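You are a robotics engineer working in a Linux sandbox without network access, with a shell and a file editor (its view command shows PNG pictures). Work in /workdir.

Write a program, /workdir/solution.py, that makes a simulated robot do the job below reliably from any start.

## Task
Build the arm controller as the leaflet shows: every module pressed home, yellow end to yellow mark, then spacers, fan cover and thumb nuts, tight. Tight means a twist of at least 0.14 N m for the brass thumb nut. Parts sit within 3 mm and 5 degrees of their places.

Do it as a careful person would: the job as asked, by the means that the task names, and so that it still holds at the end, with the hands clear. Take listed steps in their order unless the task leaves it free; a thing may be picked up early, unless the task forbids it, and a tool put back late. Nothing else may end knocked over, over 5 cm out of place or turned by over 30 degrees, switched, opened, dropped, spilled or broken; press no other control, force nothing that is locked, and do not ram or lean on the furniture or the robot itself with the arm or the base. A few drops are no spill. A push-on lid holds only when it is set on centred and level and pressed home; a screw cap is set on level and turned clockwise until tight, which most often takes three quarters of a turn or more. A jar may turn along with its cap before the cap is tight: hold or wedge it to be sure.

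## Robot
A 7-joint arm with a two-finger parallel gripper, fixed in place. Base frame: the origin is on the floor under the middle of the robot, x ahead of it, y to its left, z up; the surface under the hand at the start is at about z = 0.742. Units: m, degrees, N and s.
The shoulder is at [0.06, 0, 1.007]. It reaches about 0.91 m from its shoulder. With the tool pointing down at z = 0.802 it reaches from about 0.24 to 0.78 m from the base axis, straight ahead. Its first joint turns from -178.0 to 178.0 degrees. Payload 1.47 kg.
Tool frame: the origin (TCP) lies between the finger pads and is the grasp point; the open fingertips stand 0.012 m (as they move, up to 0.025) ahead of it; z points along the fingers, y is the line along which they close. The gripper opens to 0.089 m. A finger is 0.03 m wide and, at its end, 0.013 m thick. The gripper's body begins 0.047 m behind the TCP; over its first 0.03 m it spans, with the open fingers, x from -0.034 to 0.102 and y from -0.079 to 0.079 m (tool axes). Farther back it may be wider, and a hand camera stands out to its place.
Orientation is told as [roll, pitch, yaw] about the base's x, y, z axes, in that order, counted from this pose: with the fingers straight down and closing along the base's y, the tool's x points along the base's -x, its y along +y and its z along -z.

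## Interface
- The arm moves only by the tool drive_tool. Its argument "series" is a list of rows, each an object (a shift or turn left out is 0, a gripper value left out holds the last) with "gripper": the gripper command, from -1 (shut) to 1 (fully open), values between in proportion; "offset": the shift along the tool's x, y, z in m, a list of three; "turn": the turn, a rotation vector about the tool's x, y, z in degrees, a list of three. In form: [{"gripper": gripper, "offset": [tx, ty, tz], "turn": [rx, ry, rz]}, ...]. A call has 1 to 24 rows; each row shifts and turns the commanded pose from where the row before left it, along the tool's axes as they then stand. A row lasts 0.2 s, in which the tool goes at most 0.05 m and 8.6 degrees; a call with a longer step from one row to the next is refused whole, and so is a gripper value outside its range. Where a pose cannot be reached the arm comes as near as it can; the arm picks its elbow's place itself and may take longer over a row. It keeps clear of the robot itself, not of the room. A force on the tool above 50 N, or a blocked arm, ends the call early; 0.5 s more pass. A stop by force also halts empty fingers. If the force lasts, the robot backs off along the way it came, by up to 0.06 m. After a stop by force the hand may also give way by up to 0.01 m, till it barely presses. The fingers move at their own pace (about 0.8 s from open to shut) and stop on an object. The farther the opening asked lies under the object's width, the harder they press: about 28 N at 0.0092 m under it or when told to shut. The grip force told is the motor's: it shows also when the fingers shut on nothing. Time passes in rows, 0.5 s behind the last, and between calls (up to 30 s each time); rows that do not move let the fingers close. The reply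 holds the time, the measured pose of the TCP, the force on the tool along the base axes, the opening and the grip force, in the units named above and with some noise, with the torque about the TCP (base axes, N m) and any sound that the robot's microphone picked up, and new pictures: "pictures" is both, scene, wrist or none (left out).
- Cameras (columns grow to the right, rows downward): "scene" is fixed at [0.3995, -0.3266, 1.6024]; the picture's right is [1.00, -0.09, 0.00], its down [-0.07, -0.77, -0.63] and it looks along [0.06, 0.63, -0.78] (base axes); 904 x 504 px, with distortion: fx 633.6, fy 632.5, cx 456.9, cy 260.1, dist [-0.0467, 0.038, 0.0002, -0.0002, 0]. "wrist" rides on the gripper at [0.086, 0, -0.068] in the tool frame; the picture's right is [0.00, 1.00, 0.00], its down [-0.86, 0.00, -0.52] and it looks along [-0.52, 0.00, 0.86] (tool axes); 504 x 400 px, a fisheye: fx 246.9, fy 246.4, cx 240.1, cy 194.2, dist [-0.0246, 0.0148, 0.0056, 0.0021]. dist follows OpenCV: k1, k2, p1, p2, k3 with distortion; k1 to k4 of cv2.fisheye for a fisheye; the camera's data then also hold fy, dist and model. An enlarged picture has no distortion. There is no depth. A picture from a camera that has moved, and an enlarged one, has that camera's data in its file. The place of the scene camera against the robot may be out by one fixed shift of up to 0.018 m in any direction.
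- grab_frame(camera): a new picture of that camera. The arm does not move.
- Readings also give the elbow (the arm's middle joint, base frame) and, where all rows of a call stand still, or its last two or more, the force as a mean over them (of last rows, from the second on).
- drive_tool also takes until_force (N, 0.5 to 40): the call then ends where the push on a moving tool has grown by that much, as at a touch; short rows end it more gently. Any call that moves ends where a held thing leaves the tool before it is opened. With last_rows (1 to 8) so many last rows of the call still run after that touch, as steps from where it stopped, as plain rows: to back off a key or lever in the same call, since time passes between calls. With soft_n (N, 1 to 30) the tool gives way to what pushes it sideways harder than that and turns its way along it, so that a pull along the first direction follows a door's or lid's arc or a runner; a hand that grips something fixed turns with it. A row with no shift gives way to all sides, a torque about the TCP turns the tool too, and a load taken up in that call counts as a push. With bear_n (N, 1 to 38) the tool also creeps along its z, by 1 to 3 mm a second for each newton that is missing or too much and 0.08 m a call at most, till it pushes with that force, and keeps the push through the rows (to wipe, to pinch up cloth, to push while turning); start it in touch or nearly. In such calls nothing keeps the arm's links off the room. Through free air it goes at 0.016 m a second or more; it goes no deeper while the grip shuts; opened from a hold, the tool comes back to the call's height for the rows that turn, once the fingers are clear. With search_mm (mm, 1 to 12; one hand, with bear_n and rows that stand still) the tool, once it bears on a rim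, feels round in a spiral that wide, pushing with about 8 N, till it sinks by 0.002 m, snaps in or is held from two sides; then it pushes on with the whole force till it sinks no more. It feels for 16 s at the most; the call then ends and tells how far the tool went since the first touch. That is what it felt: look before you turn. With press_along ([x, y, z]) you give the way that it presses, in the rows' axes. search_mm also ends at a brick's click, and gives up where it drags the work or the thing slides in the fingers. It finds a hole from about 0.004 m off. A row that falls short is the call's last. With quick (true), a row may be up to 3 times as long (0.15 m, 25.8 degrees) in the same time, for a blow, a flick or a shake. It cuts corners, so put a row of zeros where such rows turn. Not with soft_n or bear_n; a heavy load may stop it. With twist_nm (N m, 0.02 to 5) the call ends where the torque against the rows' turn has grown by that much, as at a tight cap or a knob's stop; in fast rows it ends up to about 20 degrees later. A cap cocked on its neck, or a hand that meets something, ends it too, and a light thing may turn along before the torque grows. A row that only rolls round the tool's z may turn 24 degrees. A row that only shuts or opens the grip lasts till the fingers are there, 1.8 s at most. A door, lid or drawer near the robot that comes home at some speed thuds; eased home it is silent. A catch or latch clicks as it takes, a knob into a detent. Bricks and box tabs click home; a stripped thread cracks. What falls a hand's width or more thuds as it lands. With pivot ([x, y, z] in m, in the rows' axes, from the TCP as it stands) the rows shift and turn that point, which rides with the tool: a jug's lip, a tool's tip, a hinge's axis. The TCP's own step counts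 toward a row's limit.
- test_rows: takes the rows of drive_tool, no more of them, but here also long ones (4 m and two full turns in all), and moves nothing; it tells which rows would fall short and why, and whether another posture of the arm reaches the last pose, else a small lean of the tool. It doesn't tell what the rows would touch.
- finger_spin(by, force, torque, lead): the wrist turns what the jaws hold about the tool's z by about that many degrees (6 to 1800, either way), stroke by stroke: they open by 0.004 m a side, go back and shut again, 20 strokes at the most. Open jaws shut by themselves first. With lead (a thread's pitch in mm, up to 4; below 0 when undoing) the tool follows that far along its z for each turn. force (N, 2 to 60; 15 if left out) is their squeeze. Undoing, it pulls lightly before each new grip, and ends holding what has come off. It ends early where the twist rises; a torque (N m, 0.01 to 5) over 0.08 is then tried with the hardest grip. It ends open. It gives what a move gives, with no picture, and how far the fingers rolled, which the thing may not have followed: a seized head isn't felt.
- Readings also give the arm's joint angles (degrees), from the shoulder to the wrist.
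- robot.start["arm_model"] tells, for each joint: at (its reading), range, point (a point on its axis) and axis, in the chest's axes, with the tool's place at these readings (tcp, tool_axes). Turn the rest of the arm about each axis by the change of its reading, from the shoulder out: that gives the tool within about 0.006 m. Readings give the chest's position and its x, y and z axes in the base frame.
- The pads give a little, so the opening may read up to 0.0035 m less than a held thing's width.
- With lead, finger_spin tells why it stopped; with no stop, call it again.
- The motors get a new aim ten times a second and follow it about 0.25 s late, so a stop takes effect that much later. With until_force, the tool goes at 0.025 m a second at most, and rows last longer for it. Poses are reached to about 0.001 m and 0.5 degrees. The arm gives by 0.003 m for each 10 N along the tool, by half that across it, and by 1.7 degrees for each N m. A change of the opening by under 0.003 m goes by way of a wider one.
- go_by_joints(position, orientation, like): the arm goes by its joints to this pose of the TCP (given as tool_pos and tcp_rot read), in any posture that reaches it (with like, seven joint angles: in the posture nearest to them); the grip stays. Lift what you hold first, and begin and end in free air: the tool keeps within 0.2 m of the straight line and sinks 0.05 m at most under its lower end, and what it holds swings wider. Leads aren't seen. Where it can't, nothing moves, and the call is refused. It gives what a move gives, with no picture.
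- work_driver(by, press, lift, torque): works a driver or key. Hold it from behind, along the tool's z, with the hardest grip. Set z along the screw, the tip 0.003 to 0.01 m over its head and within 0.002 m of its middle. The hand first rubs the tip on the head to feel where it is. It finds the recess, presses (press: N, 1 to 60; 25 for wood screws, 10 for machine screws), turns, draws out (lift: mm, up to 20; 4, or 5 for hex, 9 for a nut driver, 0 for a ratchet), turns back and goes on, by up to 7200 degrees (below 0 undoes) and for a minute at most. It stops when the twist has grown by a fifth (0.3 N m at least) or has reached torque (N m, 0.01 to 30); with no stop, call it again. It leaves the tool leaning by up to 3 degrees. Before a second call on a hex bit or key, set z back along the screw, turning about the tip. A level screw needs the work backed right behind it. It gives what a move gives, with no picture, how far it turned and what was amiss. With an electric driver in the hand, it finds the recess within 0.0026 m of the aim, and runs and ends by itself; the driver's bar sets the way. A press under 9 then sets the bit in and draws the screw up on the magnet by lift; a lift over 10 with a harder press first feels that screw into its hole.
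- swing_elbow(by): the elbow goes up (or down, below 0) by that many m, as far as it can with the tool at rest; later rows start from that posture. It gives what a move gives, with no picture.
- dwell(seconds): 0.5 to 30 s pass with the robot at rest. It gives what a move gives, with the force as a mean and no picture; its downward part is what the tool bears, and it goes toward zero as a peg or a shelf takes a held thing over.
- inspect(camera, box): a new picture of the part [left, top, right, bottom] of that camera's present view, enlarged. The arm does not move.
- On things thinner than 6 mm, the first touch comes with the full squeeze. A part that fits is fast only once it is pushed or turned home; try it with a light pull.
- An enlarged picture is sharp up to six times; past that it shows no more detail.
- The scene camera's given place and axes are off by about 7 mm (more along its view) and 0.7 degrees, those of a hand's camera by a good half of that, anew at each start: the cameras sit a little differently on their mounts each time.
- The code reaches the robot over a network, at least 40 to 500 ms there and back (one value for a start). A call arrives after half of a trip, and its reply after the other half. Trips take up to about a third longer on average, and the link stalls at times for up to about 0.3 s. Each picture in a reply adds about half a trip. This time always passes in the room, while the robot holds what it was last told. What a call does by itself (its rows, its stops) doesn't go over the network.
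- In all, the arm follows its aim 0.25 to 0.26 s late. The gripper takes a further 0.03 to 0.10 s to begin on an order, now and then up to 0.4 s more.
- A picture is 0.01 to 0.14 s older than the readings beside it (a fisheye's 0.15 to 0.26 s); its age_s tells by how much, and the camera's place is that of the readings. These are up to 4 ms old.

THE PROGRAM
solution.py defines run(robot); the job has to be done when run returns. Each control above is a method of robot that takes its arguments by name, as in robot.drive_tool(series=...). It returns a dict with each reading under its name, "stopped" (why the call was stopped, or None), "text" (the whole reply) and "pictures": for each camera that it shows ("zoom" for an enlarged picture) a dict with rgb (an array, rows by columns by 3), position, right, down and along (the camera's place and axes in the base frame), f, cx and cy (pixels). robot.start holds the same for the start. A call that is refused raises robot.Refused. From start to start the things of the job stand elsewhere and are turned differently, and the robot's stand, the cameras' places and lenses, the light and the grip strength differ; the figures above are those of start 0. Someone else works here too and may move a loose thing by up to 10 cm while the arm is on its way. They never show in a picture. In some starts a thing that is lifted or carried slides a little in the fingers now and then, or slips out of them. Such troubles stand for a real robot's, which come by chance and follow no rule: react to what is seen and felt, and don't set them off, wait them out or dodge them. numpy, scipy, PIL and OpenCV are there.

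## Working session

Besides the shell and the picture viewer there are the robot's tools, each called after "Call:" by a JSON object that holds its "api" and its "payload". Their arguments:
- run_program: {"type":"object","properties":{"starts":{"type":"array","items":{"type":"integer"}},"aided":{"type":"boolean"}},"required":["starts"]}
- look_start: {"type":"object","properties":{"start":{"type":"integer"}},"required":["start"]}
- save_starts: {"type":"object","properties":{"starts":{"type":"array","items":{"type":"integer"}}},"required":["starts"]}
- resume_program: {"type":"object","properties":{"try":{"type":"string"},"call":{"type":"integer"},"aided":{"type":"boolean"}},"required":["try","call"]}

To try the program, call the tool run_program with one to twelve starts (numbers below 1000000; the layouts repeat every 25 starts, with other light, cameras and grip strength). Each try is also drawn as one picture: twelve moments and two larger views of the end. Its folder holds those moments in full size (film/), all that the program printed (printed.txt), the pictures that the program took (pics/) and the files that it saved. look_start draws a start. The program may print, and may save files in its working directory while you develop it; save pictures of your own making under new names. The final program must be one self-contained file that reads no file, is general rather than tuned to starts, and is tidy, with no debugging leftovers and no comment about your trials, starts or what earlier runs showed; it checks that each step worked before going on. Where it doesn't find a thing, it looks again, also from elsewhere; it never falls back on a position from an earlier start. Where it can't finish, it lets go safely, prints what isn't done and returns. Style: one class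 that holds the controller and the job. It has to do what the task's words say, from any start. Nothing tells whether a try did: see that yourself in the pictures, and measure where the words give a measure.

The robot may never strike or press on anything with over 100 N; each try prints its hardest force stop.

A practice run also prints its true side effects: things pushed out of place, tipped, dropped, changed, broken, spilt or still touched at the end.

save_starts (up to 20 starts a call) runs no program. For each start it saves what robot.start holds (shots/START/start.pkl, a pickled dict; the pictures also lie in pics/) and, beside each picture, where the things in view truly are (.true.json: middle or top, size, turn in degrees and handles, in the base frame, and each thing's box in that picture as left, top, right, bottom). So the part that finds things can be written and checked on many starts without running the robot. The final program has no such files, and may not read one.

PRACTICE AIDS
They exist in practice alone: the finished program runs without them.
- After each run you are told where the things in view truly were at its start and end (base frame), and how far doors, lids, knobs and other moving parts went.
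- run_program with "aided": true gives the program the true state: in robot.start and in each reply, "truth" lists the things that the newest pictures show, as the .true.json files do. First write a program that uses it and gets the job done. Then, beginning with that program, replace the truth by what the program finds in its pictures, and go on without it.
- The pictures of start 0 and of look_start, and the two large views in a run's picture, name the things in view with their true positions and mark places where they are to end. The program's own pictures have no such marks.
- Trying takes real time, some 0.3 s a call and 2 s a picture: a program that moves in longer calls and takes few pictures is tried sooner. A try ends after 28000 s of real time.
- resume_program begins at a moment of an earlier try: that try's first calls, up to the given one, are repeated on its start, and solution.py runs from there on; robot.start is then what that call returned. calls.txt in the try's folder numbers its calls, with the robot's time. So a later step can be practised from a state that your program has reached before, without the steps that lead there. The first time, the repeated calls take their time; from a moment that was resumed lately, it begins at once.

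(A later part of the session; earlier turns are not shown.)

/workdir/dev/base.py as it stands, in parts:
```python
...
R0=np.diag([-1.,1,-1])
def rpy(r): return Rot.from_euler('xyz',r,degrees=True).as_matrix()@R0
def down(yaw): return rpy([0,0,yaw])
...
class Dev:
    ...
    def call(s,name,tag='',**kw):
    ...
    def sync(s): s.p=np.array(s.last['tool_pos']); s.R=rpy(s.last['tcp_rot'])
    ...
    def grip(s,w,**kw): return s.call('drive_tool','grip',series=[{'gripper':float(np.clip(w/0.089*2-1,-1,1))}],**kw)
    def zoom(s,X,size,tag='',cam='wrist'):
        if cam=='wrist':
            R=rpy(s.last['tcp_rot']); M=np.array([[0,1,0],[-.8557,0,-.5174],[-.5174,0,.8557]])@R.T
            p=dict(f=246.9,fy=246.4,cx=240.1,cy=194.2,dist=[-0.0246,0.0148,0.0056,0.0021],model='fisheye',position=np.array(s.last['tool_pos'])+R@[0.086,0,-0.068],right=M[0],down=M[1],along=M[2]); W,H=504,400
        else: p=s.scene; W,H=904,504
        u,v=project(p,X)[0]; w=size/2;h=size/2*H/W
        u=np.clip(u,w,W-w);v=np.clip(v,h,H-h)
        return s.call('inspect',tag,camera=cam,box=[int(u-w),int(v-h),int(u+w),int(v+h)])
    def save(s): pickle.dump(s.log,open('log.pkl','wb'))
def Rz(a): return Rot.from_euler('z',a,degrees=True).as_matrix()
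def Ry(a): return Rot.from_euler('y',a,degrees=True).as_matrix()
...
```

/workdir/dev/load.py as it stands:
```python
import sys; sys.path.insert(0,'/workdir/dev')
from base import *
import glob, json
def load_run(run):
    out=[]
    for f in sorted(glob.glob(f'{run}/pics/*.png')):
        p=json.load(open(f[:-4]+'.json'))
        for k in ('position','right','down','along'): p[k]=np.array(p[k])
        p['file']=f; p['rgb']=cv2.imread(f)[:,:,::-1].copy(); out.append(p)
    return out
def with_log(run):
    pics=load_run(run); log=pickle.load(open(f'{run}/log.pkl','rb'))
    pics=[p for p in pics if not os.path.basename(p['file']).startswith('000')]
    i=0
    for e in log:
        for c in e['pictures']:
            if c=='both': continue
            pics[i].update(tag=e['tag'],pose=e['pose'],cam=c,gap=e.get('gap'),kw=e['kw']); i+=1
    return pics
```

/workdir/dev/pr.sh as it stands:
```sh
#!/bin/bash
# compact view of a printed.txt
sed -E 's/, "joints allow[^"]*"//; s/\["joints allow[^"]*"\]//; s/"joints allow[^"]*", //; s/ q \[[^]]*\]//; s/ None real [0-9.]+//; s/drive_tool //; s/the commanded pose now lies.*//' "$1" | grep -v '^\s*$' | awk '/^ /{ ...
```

```bash
cd /workdir; dev/pr.sh runs/007_start1/printed.txt 330 | grep -v "inspect\|grab_frame" | sed -E "s/M \[[^]]*\] //; s/deg \[[^]]*\]//" | head -95 | tail -88
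```

```text
7 close t 7.8 [0.3359, 0.2191, 0.7787] [0.1, 0.0, -53.8] F [0.2, 0.6, 1.2] gap 0.0104 27.6 ['mean force: [0.09, -0.18, 0.19]']
8  t 8.8 [0.3348, 0.2184, 0.8484] [0.1, 0.0, -53.8] F [0.1, 0.0, -0.7] gap 0.0104 27.8 err mm [-0.  -0.2 -0.8] 
9  t 10.0 [0.3844, 0.2843, 0.8489] [-0.2, 0.0, -49.3] F [-0.5, 0.1, 0.4] gap 0.0104 28.1 err mm [-0.3  0.6 -0.3] 
10  t 11.2 [0.4351, 0.3498, 0.8487] [0.0, -0.2, -45.2] F [0.2, -0.8, 0.2] gap 0.0104 27.7 err mm [ 0.5  1.  -0.5] 
11 hover t 12.7 [0.434, 0.3492, 0.7995] [0.1, -0.1, -44.8] F [0.9, -1.1, -0.3] gap 0.0104 28.0 ['mean force: [-0.01, -0.4, 0.25]'] err mm [-0.6  0.4 -0.8] 
12 fix t 13.9 [0.4346, 0.3486, 0.8006] [0.2, -0.1, -44.8] F [-0.5, -0.1, 0.2] gap 0.0104 27.7 ['mean force: [0.01, -0.22, 0.19]'] err mm [-0.4  0.1 -0.3] 
14 push t 16.9 [0.4345, 0.3488, 0.7921] [0.2, -0.1, -44.8] F [-1.2, -0.7, 0.6] gap 0.0104 27.8 stopped in row 12: the force on the tool changed by as much as was asked;  ['heard: snap', "stopped in row 12: the force on the tool changed by as much as was asked;  err mm [-0.5  0.3 13.2] deg [ 0.07 -0.21  0.1
16 unload t 17.9 [0.4345, 0.3488, 0.7921] [0.2, -0.1, -44.8] F [0.1, -0.8, 0.7] gap 0.0104 27.6 err mm [ 0.   0.  -0.5] 
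17 grip t 18.9 [0.4345, 0.3488, 0.7921] [0.1, -0.1, -44.8] F [-0.1, 0.5, -0.7] gap 0.0163 0.1 ['mean force: [-0.15, -0.03, -0.1]']
18  t 19.9 [0.4356, 0.3478, 0.851] [0.1, -0.1, -44.8] F [-0.1, 0.3, -0.7] gap 0.0163 0.2 err mm [ 1.1 -1.  -1.6] 
===== purple driver module (0, 1.5) plain
19  t 20.7 [0.4354, 0.3478, 0.852] [0.1, -0.1, -44.8] F [-0.1, 0.9, 0.2] gap 0.0163 0.0 ['mean force: [0.0, -0.04, 0.25]'] err mm [ 0.9 -1.  -0.6] 
20  t 23.9 [0.7302, 0.1455, 0.8502] [-0.2, 0.1, -46.9] F [0.5, 0.0, -0.3] gap 0.0268 0.0 err mm [0.2 0.5 0.2] 
22  t 25.6 [0.7297, 0.1461, 0.826] [-0.2, 0.1, -47.0] F [0.3, -0.3, -0.5] gap 0.0268 0.1 err mm [ 1.1 -0.4 -1. ] 
23 grasp t 27.1 [0.729, 0.1455, 0.7772] [-0.2, 0.1, -47.0] F [-0.1, -0.8, -0.6] gap 0.0268 0.1 ['mean force: [0.21, 0.07, -0.29]'] err mm [ 0.4 -1.  -1.2] 
24 fix t 28.3 [0.7289, 0.1457, 0.7783] [-0.2, 0.1, -47.0] F [-0.4, -0.6, -0.2] gap 0.0268 0.0 ['mean force: [-0.14, 0.01, 0.09]'] err mm [ 0.5 -1.4 -0.9] 
25 close t 29.5 [0.7289, 0.1457, 0.7783] [-0.2, 0.1, -47.0] F [0.6, 0.3, 0.1] gap 0.0106 28.3 ['mean force: [-0.11, -0.2, 0.01]']
26  t 30.5 [0.7283, 0.1461, 0.8478] [-0.3, 0.1, -47.0] F [-1.0, -0.6, -0.3] gap 0.0106 28.2 err mm [-0.1 -1.  -1.4] 
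27  t 33.6 [0.5952, 0.2358, 0.8485] [0.0, -0.1, -135.8] F [-0.1, -0.5, -0.2] gap 0.0106 28.5 err mm [ 1.1 -0.7 -0.7] 
28  t 36.7 [0.4605, 0.3246, 0.8495] [0.0, 0.0, 135.2] F [0.7, -0.5, -0.1] gap 0.0106 28.4 err mm [ 0.8 -1.2  0.3] 
29 hover t 38.1 [0.4598, 0.3244, 0.7986] [0.2, -0.1, 135.4] F [-1.7, -1.4, -0.3] gap 0.0106 27.7 ['mean force: [-1.29, -0.45, 0.06]'] err mm [ 0.1 -1.4 -1.3] 
30 fix t 39.3 [0.4598, 0.3261, 0.7999] [0.0, -0.1, 135.4] F [-0.4, -0.7, -0.2] gap 0.0106 27.5 ['mean force: [-0.16, -0.22, -0.12]'] err mm [ 0.1 -0.7 -0.9] 
32 push t 42.4 [0.461, 0.3266, 0.7914] [-0.1, 0.0, 135.3] F [1.5, -0.3, 1.4] gap 0.0106 28.4 stopped in row 12: the force on the tool changed by as much as was asked;  ["stopped in row 12: the force on the tool changed by as much as was asked;  err mm [ 1.3 -0.2 12.6]  depth 5.5
34 unload t 43.4 [0.4607, 0.3265, 0.7916] [-0.2, 0.0, 135.3] F [1.8, 2.5, -0.2] gap 0.0106 28.1 err mm [-0.3 -0.1 -0.3] 
35 grip t 44.4 [0.4603, 0.3255, 0.7909] [0.2, -0.3, 134.8] F [0.1, 0.5, 0.0] gap 0.0165 0.1 ['mean force: [0.55, 0.39, -0.34]']
36  t 45.4 [0.4597, 0.3263, 0.851] [0.1, 0.0, 135.3] F [-0.2, -0.1, 0.0] gap 0.0165 0.1 err mm [-1.3 -0.3 -0.9] 
===== purple driver module (2, 0) plain
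37  t 46.2 [0.4601, 0.3262, 0.8512] [0.2, 0.0, 135.2] F [-0.7, -0.4, 0.1] gap 0.0165 0.0 ['mean force: [-0.24, 0.23, -0.04]'] err mm [-0.9 -0.4 -0.7] 
38  t 49.9 [0.6613, 0.0791, 0.8499] [-0.3, 0.3, 19.6] F [0.4, 0.3, -0.3] gap 0.0264 0.1 err mm [-1.7 -0.9 -0.1] 
40  t 50.8 [0.6594, 0.0776, 0.8287] [-0.4, 0.2, 19.6] F [0.1, 0.1, 0.2] gap 0.0264 0.1 err mm [-1.7 -1.7  1.7] 
41 grasp t 52.2 [0.66, 0.0778, 0.7786] [-0.4, 0.2, 19.7] F [-0.4, -0.2, -0.2] gap 0.0264 0.0 ['mean force: [0.06, -0.33, -0.27]'] err mm [-1.1 -1.5  0.2] 
42 fix t 53.5 [0.6598, 0.0789, 0.779] [-0.3, 0.2, 19.7] F [0.2, 0.1, -0.5] gap 0.0264 0.0 ['mean force: [-0.07, -0.02, -0.2]'] err mm [-2.1 -1.5  0.7] 
43 close t 54.7 [0.6598, 0.0788, 0.7789] [-0.3, 0.2, 19.6] F [0.1, -0.4, -1.1] gap 0.0103 27.8 ['mean force: [0.12, 0.14, 0.07]']
44  t 55.7 [0.6597, 0.0787, 0.8481] [-0.3, 0.3, 19.6] F [1.2, 0.1, -1.1] gap 0.0103 27.4 err mm [-2.2 -1.7 -0.2] 
45  t 57.5 [0.6287, 0.1188, 0.8489] [-0.6, 0.3, -23.3] F [-0.6, -0.9, 0.4] gap 0.0103 28.7 ['out of reach, approached as far as the arm can: row 6 (row 6: joint 7 at its end (1 is at the shoulder); short by 0.003 m and 3.0 degrees)'] err mm [ 55.7 -71.1   0.6] 
46  t 58.4 [0.6286, 0.1181, 0.8483] [-0.4, 0.3, -23.3] F [-0.5, 0.3, -0.3] gap 0.0103 28.2 ['out of reach, approached as far as the arm can: row 1 (row 1: joint 7 at its end (1 is at the shoulder); short by 0.009 m and 8.0 degrees)'] err mm [ 144.5 -181.2    0. ] 
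47 hover t 59.8 [0.6286, 0.1183, 0.8001] [-0.2, 0.1, -23.3] F [0.5, -0.6, -0.7] gap 0.0103 28.1 ['mean force: [0.08, -0.03, -0.14]'] err mm [ 144.5 -181.    -0.4] 
48 fix t 60.8 [0.6508, 0.1046, 0.8007] [-0.2, 0.0, -23.3] F [0.3, -0.7, -0.5] gap 0.0103 28.1 ['out of reach, approached as far as the arm can: row 1 (row 1: joint 7 at its end (1 is at the shoulder); short by 0.007 m and 0.0 degrees)'] err mm [ 267.8 -321.5   -0.1] 
50 push t 63.9 [0.6508, 0.1045, 0.7793] [-0.2, 0.1, -23.2] F [-0.5, -0.8, -0.4] gap 0.0103 28.1 err mm [ 267.8 -321.6    0.5]  depth 18.2
52 unload t 65.8 [0.5243, 0.1707, 0.7805] [0.2, 0.4, -22.5] F [0.0, 0.7, -0.5] gap 0.0103 27.6 ['out of reach, approached as far as the arm can: row 4 (row 4: joint 7 at its end (1 is at the shoulder); short by 0.01 m and 1.0 degrees)'] err mm [-126.5   66.2    0.7] 
53 grip t 66.8 [0.5247, 0.1706, 0.7808] [0.1, 0.4, -22.5] F [-0.4, 0.0, 0.0] gap 0.0162 0.0 ['mean force: [-0.17, -0.17, -0.28]']
54  t 67.8 [0.5248, 0.1695, 0.8412] [0.1, 0.3, -22.5] F [0.3, -0.1, 0.9] gap 0.0162 0.0 err mm [-126.    65.     1.4] 
===== red driver module (-1.5, -2) search
55  t 68.6 [0.5246, 0.1697, 0.8509] [0.1, 0.4, -22.5] F [-0.1, 0.0, 0.5] gap 0.0162 0.0 err mm [-126.2   65.2    0.9] 
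56  t 73.0 [0.6872, 0.2425, 0.85] [0.1, 0.0, 126.4] F [-0.2, -0.4, -0.4] gap 0.0267 0.1 err mm [214.2 143.5   0. ] 
58  t 74.0 [0.6884, 0.2413, 0.828] [0.0, -0.1, 126.3] F [-0.1, 0.0, -0.9] gap 0.0267 0.0 err mm [215.9 140.4   1. ] 
59 grasp t 75.4 [0.6881, 0.2421, 0.7783] [0.0, -0.1, 126.3] F [0.4, 0.7, -0.5] gap 0.0267 0.1 ['mean force: [0.28, -0.29, -0.32]'] err mm [215.6 141.2  -0.1] 
60 fix t 77.0 [0.7286, 0.2704, 0.7888] [-1.3, 0.7, 126.1] F [-2.4, -5.6, 0.3] gap 0.0277 0.0 stopped in row 3: the force on the tool passed its limit at 54 N (the readings are from after the stop); the commanded pose is now the measured one real 1.0 ['out of reach, approached as far as the arm can: row 2 (
61 close t 78.2 [0.7249, 0.2713, 0.7882] [-0.5, 0.6, 125.9] F [-0.1, 0.1, 0.3] gap 0.0002 22.6 ['mean force: [-0.53, -0.72, 0.3]', 'stops so far: 1, the hardest at 54 N']
62  t 79.4 [0.7251, 0.272, 0.8572] [-0.5, 0.7, 125.9] F [0.4, -0.6, 0.2] gap 0.0002 22.7 ['stops so far: 1, the hardest at 54 N'] err mm [-3.5  1.6 -1.6] 
63  t 82.2 [0.6133, 0.2754, 0.8591] [-0.1, -0.9, -150.9] F [0.5, -0.9, 0.4] gap 0.0002 22.8 ['stops so far: 1, the hardest at 54 N'] err mm [-3.2  2.   0.3] 
64  t 84.8 [0.501, 0.2791, 0.8608] [0.6, -0.1, 134.5] F [0.1, -0.7, 0.0] gap 0.0002 23.0 ['stops so far: 1, the hardest at 54 N'] err mm [-3.3  2.7  2. ] 
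65 hover t 86.2 [0.5008, 0.278, 0.8127] [0.6, -0.2, 134.6] F [0.7, 0.4, -0.6] gap 0.0002 22.7 ['mean force: [0.52, -0.32, 0.02]', 'stops so far: 1, the hardest at 54 N'] err mm [-3.5  1.6  2.9] 
66 fix t 87.5 [0.5032, 0.2776, 0.81] [0.6, -0.2, 134.6] F [-1.1, -0.3, -0.7] gap 0.0002 22.2 ['mean force: [0.25, 0.09, 0.1]', 'stops so far: 1, the hardest at 54 N'] err mm [-3.6  2.4  2.2] 
68 search t 106.2 [0.5036, 0.2775, 0.7859] [1.0, -0.1, 134.6] F [-8.7, -5.1, 8.2] gap 0.0002 23.0 ['mean force: [-6.32, -3.66, 7.47]', 'the tool went since the first touch: [0.0002, 0.0002, 0.0]', 'stops so far: 1, the hardest at 54 N'] depth 20.9
70 unload t 107.2 [0.5049, 0.279, 0.7859] [1.0, 0.0, 134.5] F [-3.1, -1.4, 7.0] gap 0.0002 22.5 ['stops so far: 1, the hardest at 54 N'] err mm [ 1.3  1.5 -0.5] 
71 grip t 108.8 [0.5047, 0.2788, 0.7863] [1.1, -0.1, 134.6] F [-1.0, -1.1, 1.0] gap 0.0158 0.0 ['mean force: [-0.54, -0.98, 1.21]', 'stops so far: 1, the hardest at 54 N']
72  t 109.8 [0.5044, 0.2802, 0.8434] [1.0, -0.1, 134.6] F [-0.5, 0.2, -0.4] gap 0.0158 0.2 ['stops so far: 1, the hardest at 54 N'] err mm [ 0.8  2.7 -3. ] 
===== teal power module (0, 0) search
73  t 110.6 [0.5054, 0.2802, 0.8469] [1.0, -0.1, 134.6] F [-0.7, 0.2, 0.8] gap 0.0158 0.1 ['stops so far: 1, the hardest at 54 N'] err mm [ 1.8  2.7 -3.1] 
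74  t 115.7 [0.564, 0.2076, 0.8469] [0.2, 0.0, -52.5] F [-0.5, -0.4, 0.3] gap 0.0361 0.0 ['stops so far: 1, the hardest at 54 N'] err mm [ 2.   2.6 -3.1] 
76  t 116.8 [0.5635, 0.2075, 0.8243] [0.1, 0.0, -52.7] F [1.2, 0.0, -0.2] gap 0.0361 0.0 ['stops so far: 1, the hardest at 54 N'] err mm [ 1.5  2.5 -2.7] 
77 grasp t 118.2 [0.5642, 0.2086, 0.7717] [0.2, 0.0, -52.7] F [-0.5, 0.2, -0.6] gap 0.0361 0.0 ['mean force: [0.26, 0.02, -0.64]', 'stops so far: 1, the hardest at 54 N'] err mm [ 2.2  3.6 -2.6] 
78 fix t 119.5 [0.5624, 0.2052, 0.7737] [0.2, 0.0, -52.7] F [0.3, 0.1, 1.5] gap 0.0361 0.0 ['mean force: [0.03, -0.2, -0.05]', 'stops so far: 1, the hardest at 54 N'] err mm [ 1.9  2.7 -2.4] 
79 close t 120.7 [0.5624, 0.2053, 0.774] [0.2, 0.0, -52.7] F [-0.1, 0.5, 0.0] gap 0.0205 28.0 ['mean force: [-0.04, -0.13, 0.08]', 'stops so far: 1, the hardest at 54 N']
80  t 121.8 [0.5614, 0.2052, 0.8438] [0.1, 0.0, -52.7] F [-0.8, 0.5, 0.2] gap 0.0205 27.7 ['stops so far: 1, the hardest at 54 N'] err mm [ 0.9  2.7 -2.3] 
81  t 124.6 [0.5222, 0.227, 0.8435] [0.0, 0.2, -138.9] F [0.7, -0.7, -0.3] gap 0.0205 28.2 ['stops so far: 1, the hardest at 54 N'] err mm [ 1.6  1.9 -2.6] 
82  t 127.4 [0.4825, 0.25, 0.8432] [-0.2, -0.2, 135.4] F [0.1, 0.4, 0.0] gap 0.0205 28.3 ['stops so far: 1, the hardest at 54 N'] err mm [ 1.8  2.3 -2.9] 
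83 hover t 128.8 [0.4832, 0.25, 0.7933] [-0.2, -0.1, 135.4] F [-0.6, 0.7, -1.1] gap 0.0205 27.6 ['mean force: [-0.03, 0.17, -0.4]', 'stops so far: 1, the hardest at 54 N'] err mm [ 2.5  2.3 -2.3] 
84 fix t 130.0 [0.4807, 0.2478, 0.7944] [0.0, -0.1, 135.3] F [-1.7, -1.8, 1.3] gap 0.0205 27.9 ['mean force: [-2.05, -1.73, 1.49]', 'stops so far: 1, the hardest at 54 N'] err mm [ 1.8  1.7 -2.8] 
86 search t 133.7 [0.4802, 0.2472, 0.7876] [-0.9, 0.0, 134.9] F [0.1, 0.3, 0.2] gap 0.0205 28.1 stopped in row 3: it sank and bears again, or is held from two sides; the commanded pose is now the measured one real 4.2 ['mean force: [-2.29, -1.69, 8.56]', 'the tool went since the first touch: [-0.0005, -0.00
88 unload t 134.7 [0.4802, 0.2472, 0.7876] [-0.9, -0.1, 134.9] F [0.1, -0.3, 0.6] gap 0.0205 28.3 ['stops so far: 1, the hardest at 54 N'] err mm [ 0.   0.  -0.5] 
89 grip t 135.7 [0.4802, 0.2471, 0.7875] [-0.9, -0.1, 134.9] F [-0.4, -0.4, -0.1] gap 0.0265 0.1 ['mean force: [-0.21, 0.18, 0.14]', 'stops so far: 1, the hardest at 54 N']
90  t 136.7 [0.4804, 0.2473, 0.8487] [-1.0, 0.0, 134.8] F [-0.3, 0.7, 0.1] gap 0.0265 0.1 ['stops so far: 1, the hardest at 54 N'] err mm [0.2 0.1 0.6] 
===== black radio module (0, 0) search
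91  t 137.5 [0.4806, 0.2472, 0.8498] [-0.9, -0.1, 134.9] F [0.0, -0.8, 0.4] gap 0.0265 0.0 ['stops so far: 1, the hardest at 54 N'] err mm [ 0.4  0.  -0.2] 
92  t 141.1 [0.6278, 0.1754, 0.8493] [0.1, 0.1, 19.0] F [0.4, -0.2, -0.2] gap 0.0346 0.1 ['stops so far: 1, the hardest at 54 N'] err mm [ 0.8  0.4 -0.7] 
94  t 142.1 [0.6269, 0.1748, 0.826] [0.0, 0.1, 19.1] F [-0.3, 1.2, 0.6] gap 0.0346 0.1 ['stops so far: 1, the hardest at 54 N'] err mm [-0.1 -0.2 -1. ] 
95 grasp t 143.5 [0.6266, 0.1747, 0.7731] [0.0, 0.1, 19.1] F [0.0, -0.2, 0.7] gap 0.0346 0.0 ['mean force: [0.27, 0.06, -0.19]', 'stops so far: 1, the hardest at 54 N'] err mm [-0.4 -0.3 -1.2] 
96 fix t 144.7 [0.6271, 0.175, 0.7738] [0.0, 0.1, 19.1] F [0.1, 0.0, -0.5] gap 0.0346 0.0 ['mean force: [-0.21, -0.17, -0.02]', 'stops so far: 1, the hardest at 54 N'] err mm [-0.2 -0.2 -1.3] 
97 close t 145.9 [0.6272, 0.175, 0.7738] [0.0, 0.1, 19.1] F [0.7, 0.3, -0.3] gap 0.0192 28.2 ['mean force: [-0.02, -0.11, 0.17]', 'stops so far: 1, the hardest at 54 N']
98  t 146.9 [0.6272, 0.1741, 0.8442] [0.0, 0.1, 19.1] F [0.3, 0.0, -0.7] gap 0.0192 28.0 ['stops so far: 1, the hardest at 54 N'] err mm [-0.1 -1.1 -0.9] 
99  t 148.5 [0.5358, 0.2296, 0.8452] [0.2, 0.0, -12.9] F [0.5, -0.1, 0.0] gap 0.0192 28.3 ['stops so far: 1, the hardest at 54 N'] err mm [ 0.2 -0.2  0.1] 
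100  t 149.3 [0.5325, 0.2317, 0.8445] [0.2, 0.1, -14.5] F [-0.6, -0.7, 1.5] gap 0.0192 27.5 ['out of reach, approached as far as the arm can: row 1 (row 1: joint 7 at its end (1 is at the shoulder); short by 0.022 m and 7.0 degrees)', 'stops so far: 1, the hardest at 54 N'] err mm [ 88.6 -52.8  -0.6] deg [ 0.
101 hover t 150.7 [0.5318, 0.2316, 0.7946] [0.2, 0.0, -14.4] F [-0.7, 0.1, -0.2] gap 0.0192 27.9 ['mean force: [-0.03, -0.12, -0.19]', 'stops so far: 1, the hardest at 54 N'] err mm [ 87.9 -52.9  -0.8] 
102 fix t 152.0 [0.4618, 0.2326, 0.7976] [0.7, -0.8, -14.5] F [-0.3, -0.3, -0.4] gap 0.0 20.7 stopped in row 4: the held thing left the tool; the commanded pose is now the measured one real 1.1 ['mean force: [0.25, -1.22, 4.5]', 'stops so far: 1, the hardest at 54 N', 'stopped in row 4: the held thing left 
104 search t 157.4 [0.4614, 0.2298, 0.7887] [1.4, -1.8, -14.4] F [-1.0, -0.3, 1.6] gap 0.0 20.3 stopped in row 3: it sank and bears again, or is held from two sides; the commanded pose is now the measured one real 5.4 ['mean force: [-2.32, -1.08, 7.95]', 'the tool went since the first touch: [-0.0006, -0.0
106 search t 174.8 [0.4584, 0.23, 0.7858] [0.2, 0.1, -13.6] F [-0.4, 1.8, 7.3] gap 0.0 20.5 ['mean force: [-1.22, -0.19, 8.72]', 'the tool went since the first touch: [-0.0029, 0.0001, -0.0028]', 'stops so far: 1, the hardest at 54 N'] depth 6.6
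```

```bash
cd /workdir && cat > dev/kin.py <<'EOF'
from base import *
class Kin:
    def __init__(s,start):
        m=start['arm_model']; s.q0=np.radians(m['at']); s.lim=np.array(m['range'])
        C=np.array(start['chest axes']).T; o=np.array(start['chest position'])
        s.pt=np.array(m['point'])@C.T+o; s.ax=np.array(m['axis'])@C.T; s.ax/=np.linalg.norm(s.ax,axis=1)[:,None]
        s.tcp=C@m['tcp']+o; s.R0=C@np.array(m['tool_axes']).T
        s.K=np.array([[[0,-z,y],[z,0,-x],[-y,x,0]] for x,y,z in s.ax]); s.K2=s.K@s.K
    def fk(s,q):
        a=np.radians(q)-s.q0; Rs=np.eye(3)+np.sin(a)[:,None,None]*s.K+(1-np.cos(a))[:,None,None]*s.K2
        R=np.eye(3);t=np.zeros(3);P=[];A=[]
        for i in range(7):
            P.append(R@s.pt[i]+t);A.append(R@s.ax[i]); t=t+R@(s.pt[i]-Rs[i]@s.pt[i]); R=R@Rs[i]
        return R@s.tcp+t,R@s.R0,np.array(P),np.array(A)
    def ik(s,p,R,q=None,free=(0,1,3,4,5,6)):
        free=list(free)
        if q is None:
            az=np.degrees(np.arctan2(p[1],p[0]-.06)); x=-R[:,0]-R[:,2]*0
            q=np.array([az,25,0,105,0,50,0.]); _,R1,_,_=s.fk(q); M=R1.T@R; q[6]=np.degrees(np.arctan2(M[1,0]-M[0,1],M[0,0]+M[1,1]))
        q=np.array(q,float)
        for it in range(60):
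            t,Rq,P,A=s.fk(q); e=np.r_[p-t,0.3*Rot.from_matrix(R@Rq.T).as_rotvec()]
            if np.linalg.norm(e)<2e-4: return q
            J=np.r_[np.cross(A,t-P).T,0.3*A.T][:,free]
            dq=J.T@np.linalg.solve(J@J.T+1e-4*np.eye(6),e); q[free]+=np.degrees(dq/max(1,np.abs(dq).max()/0.4))
        return None
if __name__=='__main__':
    st=pickle.load(open('/workdir/shots/1/start.pkl','rb')); k=Kin(st)
    L=pickle.load(open('/workdir/runs/005_start1/log.pkl','rb'))
    for e in [e for e in L if 'joint angles' in e][::8]:
        t,R,P,A=k.fk(e['joint angles']); q=k.ik(np.array(e['tool_pos']),rpy(e['tcp_rot']))
        print(np.round((t-e['tool_pos'])*1e3,1),np.round(P[3]-e['elbow'],4),e['joint angles'],np.round(q,0))
    for tilt in (0,10,20,30,40,50):
        for z in (.775,.85):
            best=None
            for r in np.arange(.6,.92,.004):
                q=k.ik(np.array([.06+r,0,z]),Rz(0)@Ry(-tilt)@down(180))
                if q is not None: best=(round(r,3),np.round(q))
                if q is not None and q[3]>40: b2=round(r,3)
            print(tilt,z,best,b2)
EOF
cd dev && python3 kin.py
cat > e5.py <<'EOF'
import sys; sys.path.insert(0,'/workdir/dev')
from fit import *
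from kin import Kin
def tip(gap): return 0.0253-(0.055-np.sqrt(.055**2-(gap/2-.0085)**2))
def wrap(a): return (a+180)%360-180
B=np.array([0.44385,0.2887,0.7526]); BY=-44.95; RB=Rz(BY)
def run(robot):
    d=Dev(robot); d.scene=robot.start['pictures']['scene']; k=Kin(robot.start)
    T=robot.start['truth']
    def move(p,R=None,**kw):
        r=d.move(p,R,**kw)
        if 'out of reach' in r['text'] or (r['stopped'] and 'until_force' not in kw): raise RuntimeError('move')
        return r
    def joints(p,R):
        q=k.ik(np.array(p),R); print('like',np.round(q))
        r=d.call('go_by_joints',position=list(map(float,p)),orientation=Rot.from_matrix(R@R0).as_euler('xyz',degrees=True).tolist(),like=q.tolist()); d.p=np.array(p);d.R=R
    def precise(p,R,tag=''):
        move(p,R,tag=tag,still=2)
        e=np.array(p)-d.last['tool_pos']
        if 0.004>np.linalg.norm(e)>0.0006: move(d.p+e*0.7,tag='fix',still=2)
    def now(name,c0):
        r=d.call('grab_frame',camera='wrist')
        c=[y for y in r['truth'] if y['name']==name]
        return min(c,key=lambda y:np.linalg.norm(np.array(y['centre'])[:2]-c0[:2]))
    try:
        for i,uv,off in ((0,(88,-58),(0,0)),(2,(-88,-58),(1.5,0)),(1,(88,58),(0,2.5)),(3,(-88,58),(0,0))):
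            x=T[i]; print('=====',x['name'],off); w=.014
            R=down(-45 if i!=1 else 0); joints(np.r_[x['centre'][:2],.88],R); d.grip(.03)
            x=now(x['name'],x['centre']); X=np.r_[x['centre'][:2],.742]
            precise(X+[0,0,tip(w)+.016],R,'grasp'); d.call('drive_tool','close',series=[{'gripper':-1}]); hz=d.last['tool_pos'][2]-.742
            move(d.p+[0,0,0.09])
            S=B+RB@[uv[0]/1e3+off[0]/1e3,uv[1]/1e3+off[1]/1e3,0.042]; R=down(BY)
            move(np.r_[S[:2],d.p[2]],R)
            precise(S+[0,0,hz+0.004],R,'hover'); d.zoom(S+[0,0,.008],120,'hover')
            r=move(d.p-[0,0,.052],tag='push',until_force=6,step=.004)
            print('   depth',round((S[2]+hz-r['tool_pos'][2])*1e3,1))
            if (S[2]+hz-r['tool_pos'][2])<.02:
                r=d.call('drive_tool','search',series=[{}]*3,bear_n=10,search_mm=4); d.sync();print('   depth',round((S[2]+hz-r['tool_pos'][2])*1e3,1))
            d.zoom(S+[0,0,-.02],120,'in')
            d.grip(w+.008); move(d.p+[0,0,0.07]); 
        x=T[4]; R=down(x['yaw']-90); w=.04; print('==== cover')
        joints(np.r_[x['centre'][:2],.88],R); d.grip(.06); x=now(x['name'],x['centre']); X=np.r_[x['centre'][:2],.742];R=down(x['yaw']-90)
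        precise(X+[0,0,tip(w)+.006],R,'grasp'); d.call('drive_tool','close',series=[{'gripper':-1}]); hz=d.last['tool_pos'][2]-.742
        move(d.p+[0,0,0.09],still=2); d.call('grab_frame','held',camera='wrist');d.zoom(d.p-[0,0,.03],300,'held')
        S=B+[0,0,.042]; R=down(BY-90); move(np.r_[S[:2],d.p[2]],R); precise(S+[0,0,hz+0.004],R,'hover'); d.call('grab_frame','hover',camera='wrist')
        for a in (-1,1): d.zoom(S+RB@[a*.088,.058,0],100,'hole')
        r=move(d.p-[0,0,.02],tag='push',until_force=6,step=.002);print('   depth',round((S[2]+hz-r['tool_pos'][2])*1e3,1))
        if (S[2]+hz-r['tool_pos'][2])<.005:
            r=d.call('drive_tool','search',series=[{}]*3,bear_n=10,search_mm=4); d.sync();print('   depth',round((S[2]+hz-r['tool_pos'][2])*1e3,1))
        d.call('grab_frame','in',camera='wrist')
        d.grip(w+.012); move(d.p+[0,0,0.07]); 
        for c,uv,off in (((.417,.142),(88,-58),(0,0)),((.505,.069),(-88,-58),(1.5,0))):
            print('==== nut'); R=down(-135); w=.022
            joints(np.r_[c,.87],R); d.grip(.04); x=now('brass thumb nut',np.array(c)); print(x); X=np.r_[x['centre'][:2],.742]
            precise(X+[0,0,tip(w)+.003],R,'grasp'); d.call('drive_tool','close',series=[{'gripper':-1}]); hz=d.last['tool_pos'][2]-.742
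            move(d.p+[0,0,0.09])
            S=B+RB@[uv[0]/1e3+off[0]/1e3,uv[1]/1e3+off[1]/1e3,0.042]; R=down(BY-90)
            move(np.r_[S[:2],d.p[2]],R)
            precise(S+[0,0,hz+0.004],R,'hover'); d.zoom(S+[0,0,.008],120,'hover')
            r=move(d.p-[0,0,.012],tag='push',until_force=4,step=.002); print('   depth',round((S[2]+hz-r['tool_pos'][2])*1e3,1))
            d.zoom(S+[0,0,.008],120,'on')
            for j in range(3):
                r=d.call('finger_spin',by=1800,force=20,torque=0.2,lead=1.0); d.sync(); print('   depth',round((S[2]+hz-r['tool_pos'][2])*1e3,1)); print(r['text'])
                d.zoom(S+[0,0,.008],120,'spun')
                if r['stopped']: break
            move(d.p+[0,0,0.06]); print(d.call('grab_frame',camera='wrist')['truth'])
    finally: d.save()
EOF
cp e5.py ../solution.py
```

```text
[ 0.1  0.1 -0.2] [ 0.0008  0.002  -0.0022] [45.0, 7.5, -9.6, 121.0, 1.3, 51.5, -100.3] [ 36.   7.   0. 121.  -0.  51. -99.]
[-0.5  0.4 -0. ] [0.0011 0.0028 0.0033] [39.3, 9.7, -10.4, 128.8, 2.8, 41.4, -18.1] [ 29.  10.   0. 129.   0.  41. -16.]
[ 0.2 -0.1  0.3] [-0.0002  0.0019  0.0008] [40.3, 2.3, 8.9, 137.9, -0.6, 39.7, -85.3] [ 49.   2.   0. 138.  -0.  40. -86.]
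[-0.1  0.5  0. ] [-0.0002  0.0006  0.0006] [36.7, -12.9, 3.4, 150.1, 0.9, 42.5, -86.5] [ 40. -13.   0. 150.  -0.  43. -86.]
[-0.1  0.   0.2] [-0.     -0.0002  0.0026] [15.0, 4.5, -6.0, 130.7, 0.7, 44.9, -126.5] [   9.    5.    0.  131.    0.   45. -126.]
[-0.7 -0.4 -0.5] [-0.0016 -0.0005 -0.0013] [13.4, 14.3, -10.2, 130.2, 4.2, 35.8, -131.9] [   3.   14.    0.  130.   -0.   36. -129.]
[0.3 0.1 0.7] [ 0.0019 -0.0024  0.0001] [3.2, 29.4, 16.7, 96.4, -9.9, 55.6, -175.5] [ 17.  28.   0.  97.  -0.  55. 178.]
[-0.  -0.4  0.1] [-0.0006 -0.0021  0.0002] [17.0, 48.0, 4.2, 64.3, -3.3, 67.9, -93.7] [ 20.  48.   0.  64.  -0.  68. -95.]
[-0.3  0.5 -0.3] [ 0.0004 -0.0015  0.0005] [14.5, 35.8, 10.9, 96.1, -8.2, 49.0, -58.3] [ 24.  35.   0.  96.   0.  49. -64.]
[-0.5 -0.1  0. ] [-0.0033 -0.0002  0.0001] [31.5, 6.3, 31.5, 123.5, -4.3, 51.1, -69.5] [ 62.   5.   0. 123.  -0.  51. -73.]
[ 0.1 -0.1  0.5] [ 0.0006 -0.0025  0.001 ] [4.9, 23.9, 6.3, 117.1, -4.0, 39.0, -121.2] [  11.   24.    0.  117.    0.   39. -124.]
0 0.775 (np.float64(0.724), array([-0., 76.,  0., 28.,  0., 76., -0.])) 0.716
0 0.85 (np.float64(0.716), array([-0., 66.,  0., 33., -0., 81., -0.])) 0.708
10 0.775 (np.float64(0.764), array([-0., 75.,  0., 33.,  0., 62., -0.])) 0.756
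10 0.85 (np.float64(0.76), array([-0., 68.,  0., 33.,  0., 69., -0.])) 0.752
20 0.775 (np.float64(0.804), array([-0., 81.,  0., 26.,  0., 54., -0.])) 0.796
20 0.85 (np.float64(0.8), array([-0., 70.,  0., 33.,  0., 57., -0.])) 0.792
30 0.775 (np.float64(0.832), array([-0., 78.,  0., 35.,  0., 37., -0.])) 0.828
30 0.85 (np.float64(0.836), array([-0., 74.,  0., 31.,  0., 45., -0.])) 0.828
40 0.775 (np.float64(0.856), array([-0., 82.,  0., 34.,  0., 24., -0.])) 0.848
40 0.85 (np.float64(0.864), array([-0., 77.,  0., 31.,  0., 32., -0.])) 0.856
50 0.775 (np.float64(0.872), array([-0., 88.,  0., 30.,  0., 12., -0.])) 0.864
50 0.85 (np.float64(0.884), array([-0., 83.,  0., 26.,  0., 21., -0.])) 0.876
```

Call:
{"api": "run_program", "payload": {"starts": [1], "aided": true}}

```text
start 1: the program crashed; ended at 119 s after 81 calls; force stops 0; side effects: none; picture: runs/008_start1/film.png
truly, at the start (base frame, m): white cover spacer middle [0.366, 0.202, 0.758], turned -129.0 degrees; white cover spacer middle [0.311, 0.595, 0.758], turned -64.0 degrees; white cover spacer middle [0.266, 0.281, 0.758], turned 71.0 degrees; white cover spacer middle [0.224, 0.54, 0.758], turned -11.0 degrees; clear fan cover middle [0.271, 0.426, 0.753], turned 45.0 degrees; red driver module middle [0.334, 0.22, 0.753], turned -54.0 degrees; purple driver module middle [0.73, 0.145, 0.753], turned 133.0 degrees; purple driver module middle [0.663, 0.08, 0.753], turned -160.0 degrees; red driver module middle [0.473, 0.099, 0.753], turned 104.0 degrees; blue processor stick middle [0.699, 0.22, 0.749], turned -65.0 degrees; black radio module middle [0.627, 0.175, 0.749], turned 19.0 degrees; teal power module middle [0.562, 0.205, 0.752], turned 127.0 degrees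; orange relay middle [0.525, 0.021, 0.753], turned 42.0 degrees; orange relay middle [0.608, 0.304, 0.753], turned 22.0 degrees; green terminal plug middle [0.839, 0.291, 0.752], turned -52.0 degrees; green terminal plug middle [0.605, 0.232, 0.752], turned 177.0 degrees
truly, at the end (base frame, m): white cover spacer middle [0.465, 0.185, 0.769], turned -129.0 degrees; white cover spacer middle [0.548, 0.267, 0.769], turned -111.0 degrees; white cover spacer middle [0.341, 0.309, 0.769], turned 70.0 degrees; white cover spacer middle [0.423, 0.391, 0.769], turned -10.0 degrees; clear fan cover middle [0.444, 0.287, 0.796], turned -45.0 degrees; red driver module middle [0.334, 0.22, 0.753], turned -54.0 degrees; purple driver module middle [0.73, 0.145, 0.753], turned 133.0 degrees; purple driver module middle [0.663, 0.08, 0.753], turned -160.0 degrees; red driver module middle [0.473, 0.099, 0.753], turned 104.0 degrees; blue processor stick middle [0.699, 0.22, 0.749], turned -65.0 degrees; black radio module middle [0.627, 0.175, 0.749], turned 19.0 degrees; teal power module middle [0.562, 0.205, 0.752], turned 127.0 degrees; orange relay middle [0.525, 0.021, 0.753], turned 42.0 degrees; orange relay middle [0.608, 0.304, 0.753], turned 22.0 degrees; green terminal plug middle [0.839, 0.291, 0.752], turned -52.0 degrees; green terminal plug middle [0.605, 0.232, 0.752], turned 177.0 degrees
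joints allow a turn about the tool's z of: [220.0, -170.0]", "stopped in row 5: the force on the tool changed by as much as was asked; the commanded pose now lies on the row's line, as far along as the tool got"]
      err mm [-0.2 -0.4 15.5] deg [-0.07  0.07 -0.25]
   depth 0.6
75 drive_tool search t 113.8 [0.4438, 0.2872, 0.8144] [-0.1, -0.2, -134.9] F [-4.5, 7.7, 6.4] M [-0.02, 0.1, -0.66] gap 0.0401 27.9 q [48.5, 15.4, -12.0, 125.3, 5.1, 39.9, -12.1] None real 31.7
      ['mean force: [-0.07, -0.28, 6.27]', "joints allow a turn about the tool's z of: [220.0, -170.0]", 'the tool went since the first touch: [0.0002, -0.002, -0.0008]']
   depth 10.3
76 grab_frame in taken real 1.8
77 drive_tool grip t 115.8 [0.4438, 0.2872, 0.8144] [-0.2, -0.2, -134.9] F [0.0, 0.8, 0.7] M [0.0, 0.0, -0.01] gap 0.0524 0.1 q [48.5, 15.4, -12.0, 125.4, 5.1, 39.9, -12.1] None real 2.3
      ['mean force: [-0.43, -0.16, 0.21]', "joints allow a turn about the tool's z of: [220.0, -170.0]"]
78 drive_tool  t 116.8 [0.4452, 0.2811, 0.8799] [0.3, -0.4, -133.9] F [0.1, -0.1, -0.6] M [0.02, -0.02, 0.0] gap 0.0524 0.1 q [48.3, 8.0, -12.4, 122.7, 1.8, 50.0, -11.3] None real 0.7
      ["joints allow a turn about the tool's z of: [190.0, -160.0]"]
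      err mm [ 1.4 -6.1 -4.5] deg [-0.42 -0.15  1.  ]
==== nut
like [ 22.  -8.   0. 143.   0.  45. -23.]
79 go_by_joints  t 118.1 [0.4168, 0.1418, 0.8702] [-0.2, 0.1, -135.0] F [0.9, 0.1, -0.5] M [0.01, -0.01, 0.02] gap 0.0524 0.0 q [23.6, -8.0, -2.0, 143.0, -0.1, 45.0, -23.3] None real 0.7
80 drive_tool grip t 119.2 [0.4168, 0.142, 0.8702] [-0.2, 0.0, -135.0] F [0.0, -0.5, -0.3] M [0.02, -0.01, 0.02] gap 0.0403 0.0 q [23.7, -8.0, -2.1, 143.0, -0.1, 45.1, -23.3] None real 0.5
      ['mean force: [0.0, 0.21, -0.01]', "joints allow a turn about the tool's z of: [200.0, -150.0]"]
81 grab_frame  taken real 1.3
Traceback (most recent call last):
  File "solution.py", line 54, in run
    joints(np.r_[c,.87],R); d.grip(.04); x=now('brass thumb nut',np.array(c)); print(x); X=np.r_[x['centre'][:2],.742]
                                           ~~~^^^^^^^^^^^^^^^^^^^^^^^^^^^^^^^
  File "solution.py", line 24, in now
    return min(c,key=lambda y:np.linalg.norm(np.array(y['centre'])[:2]-c0[:2]))
ValueError: min() iterable argument is empty
```

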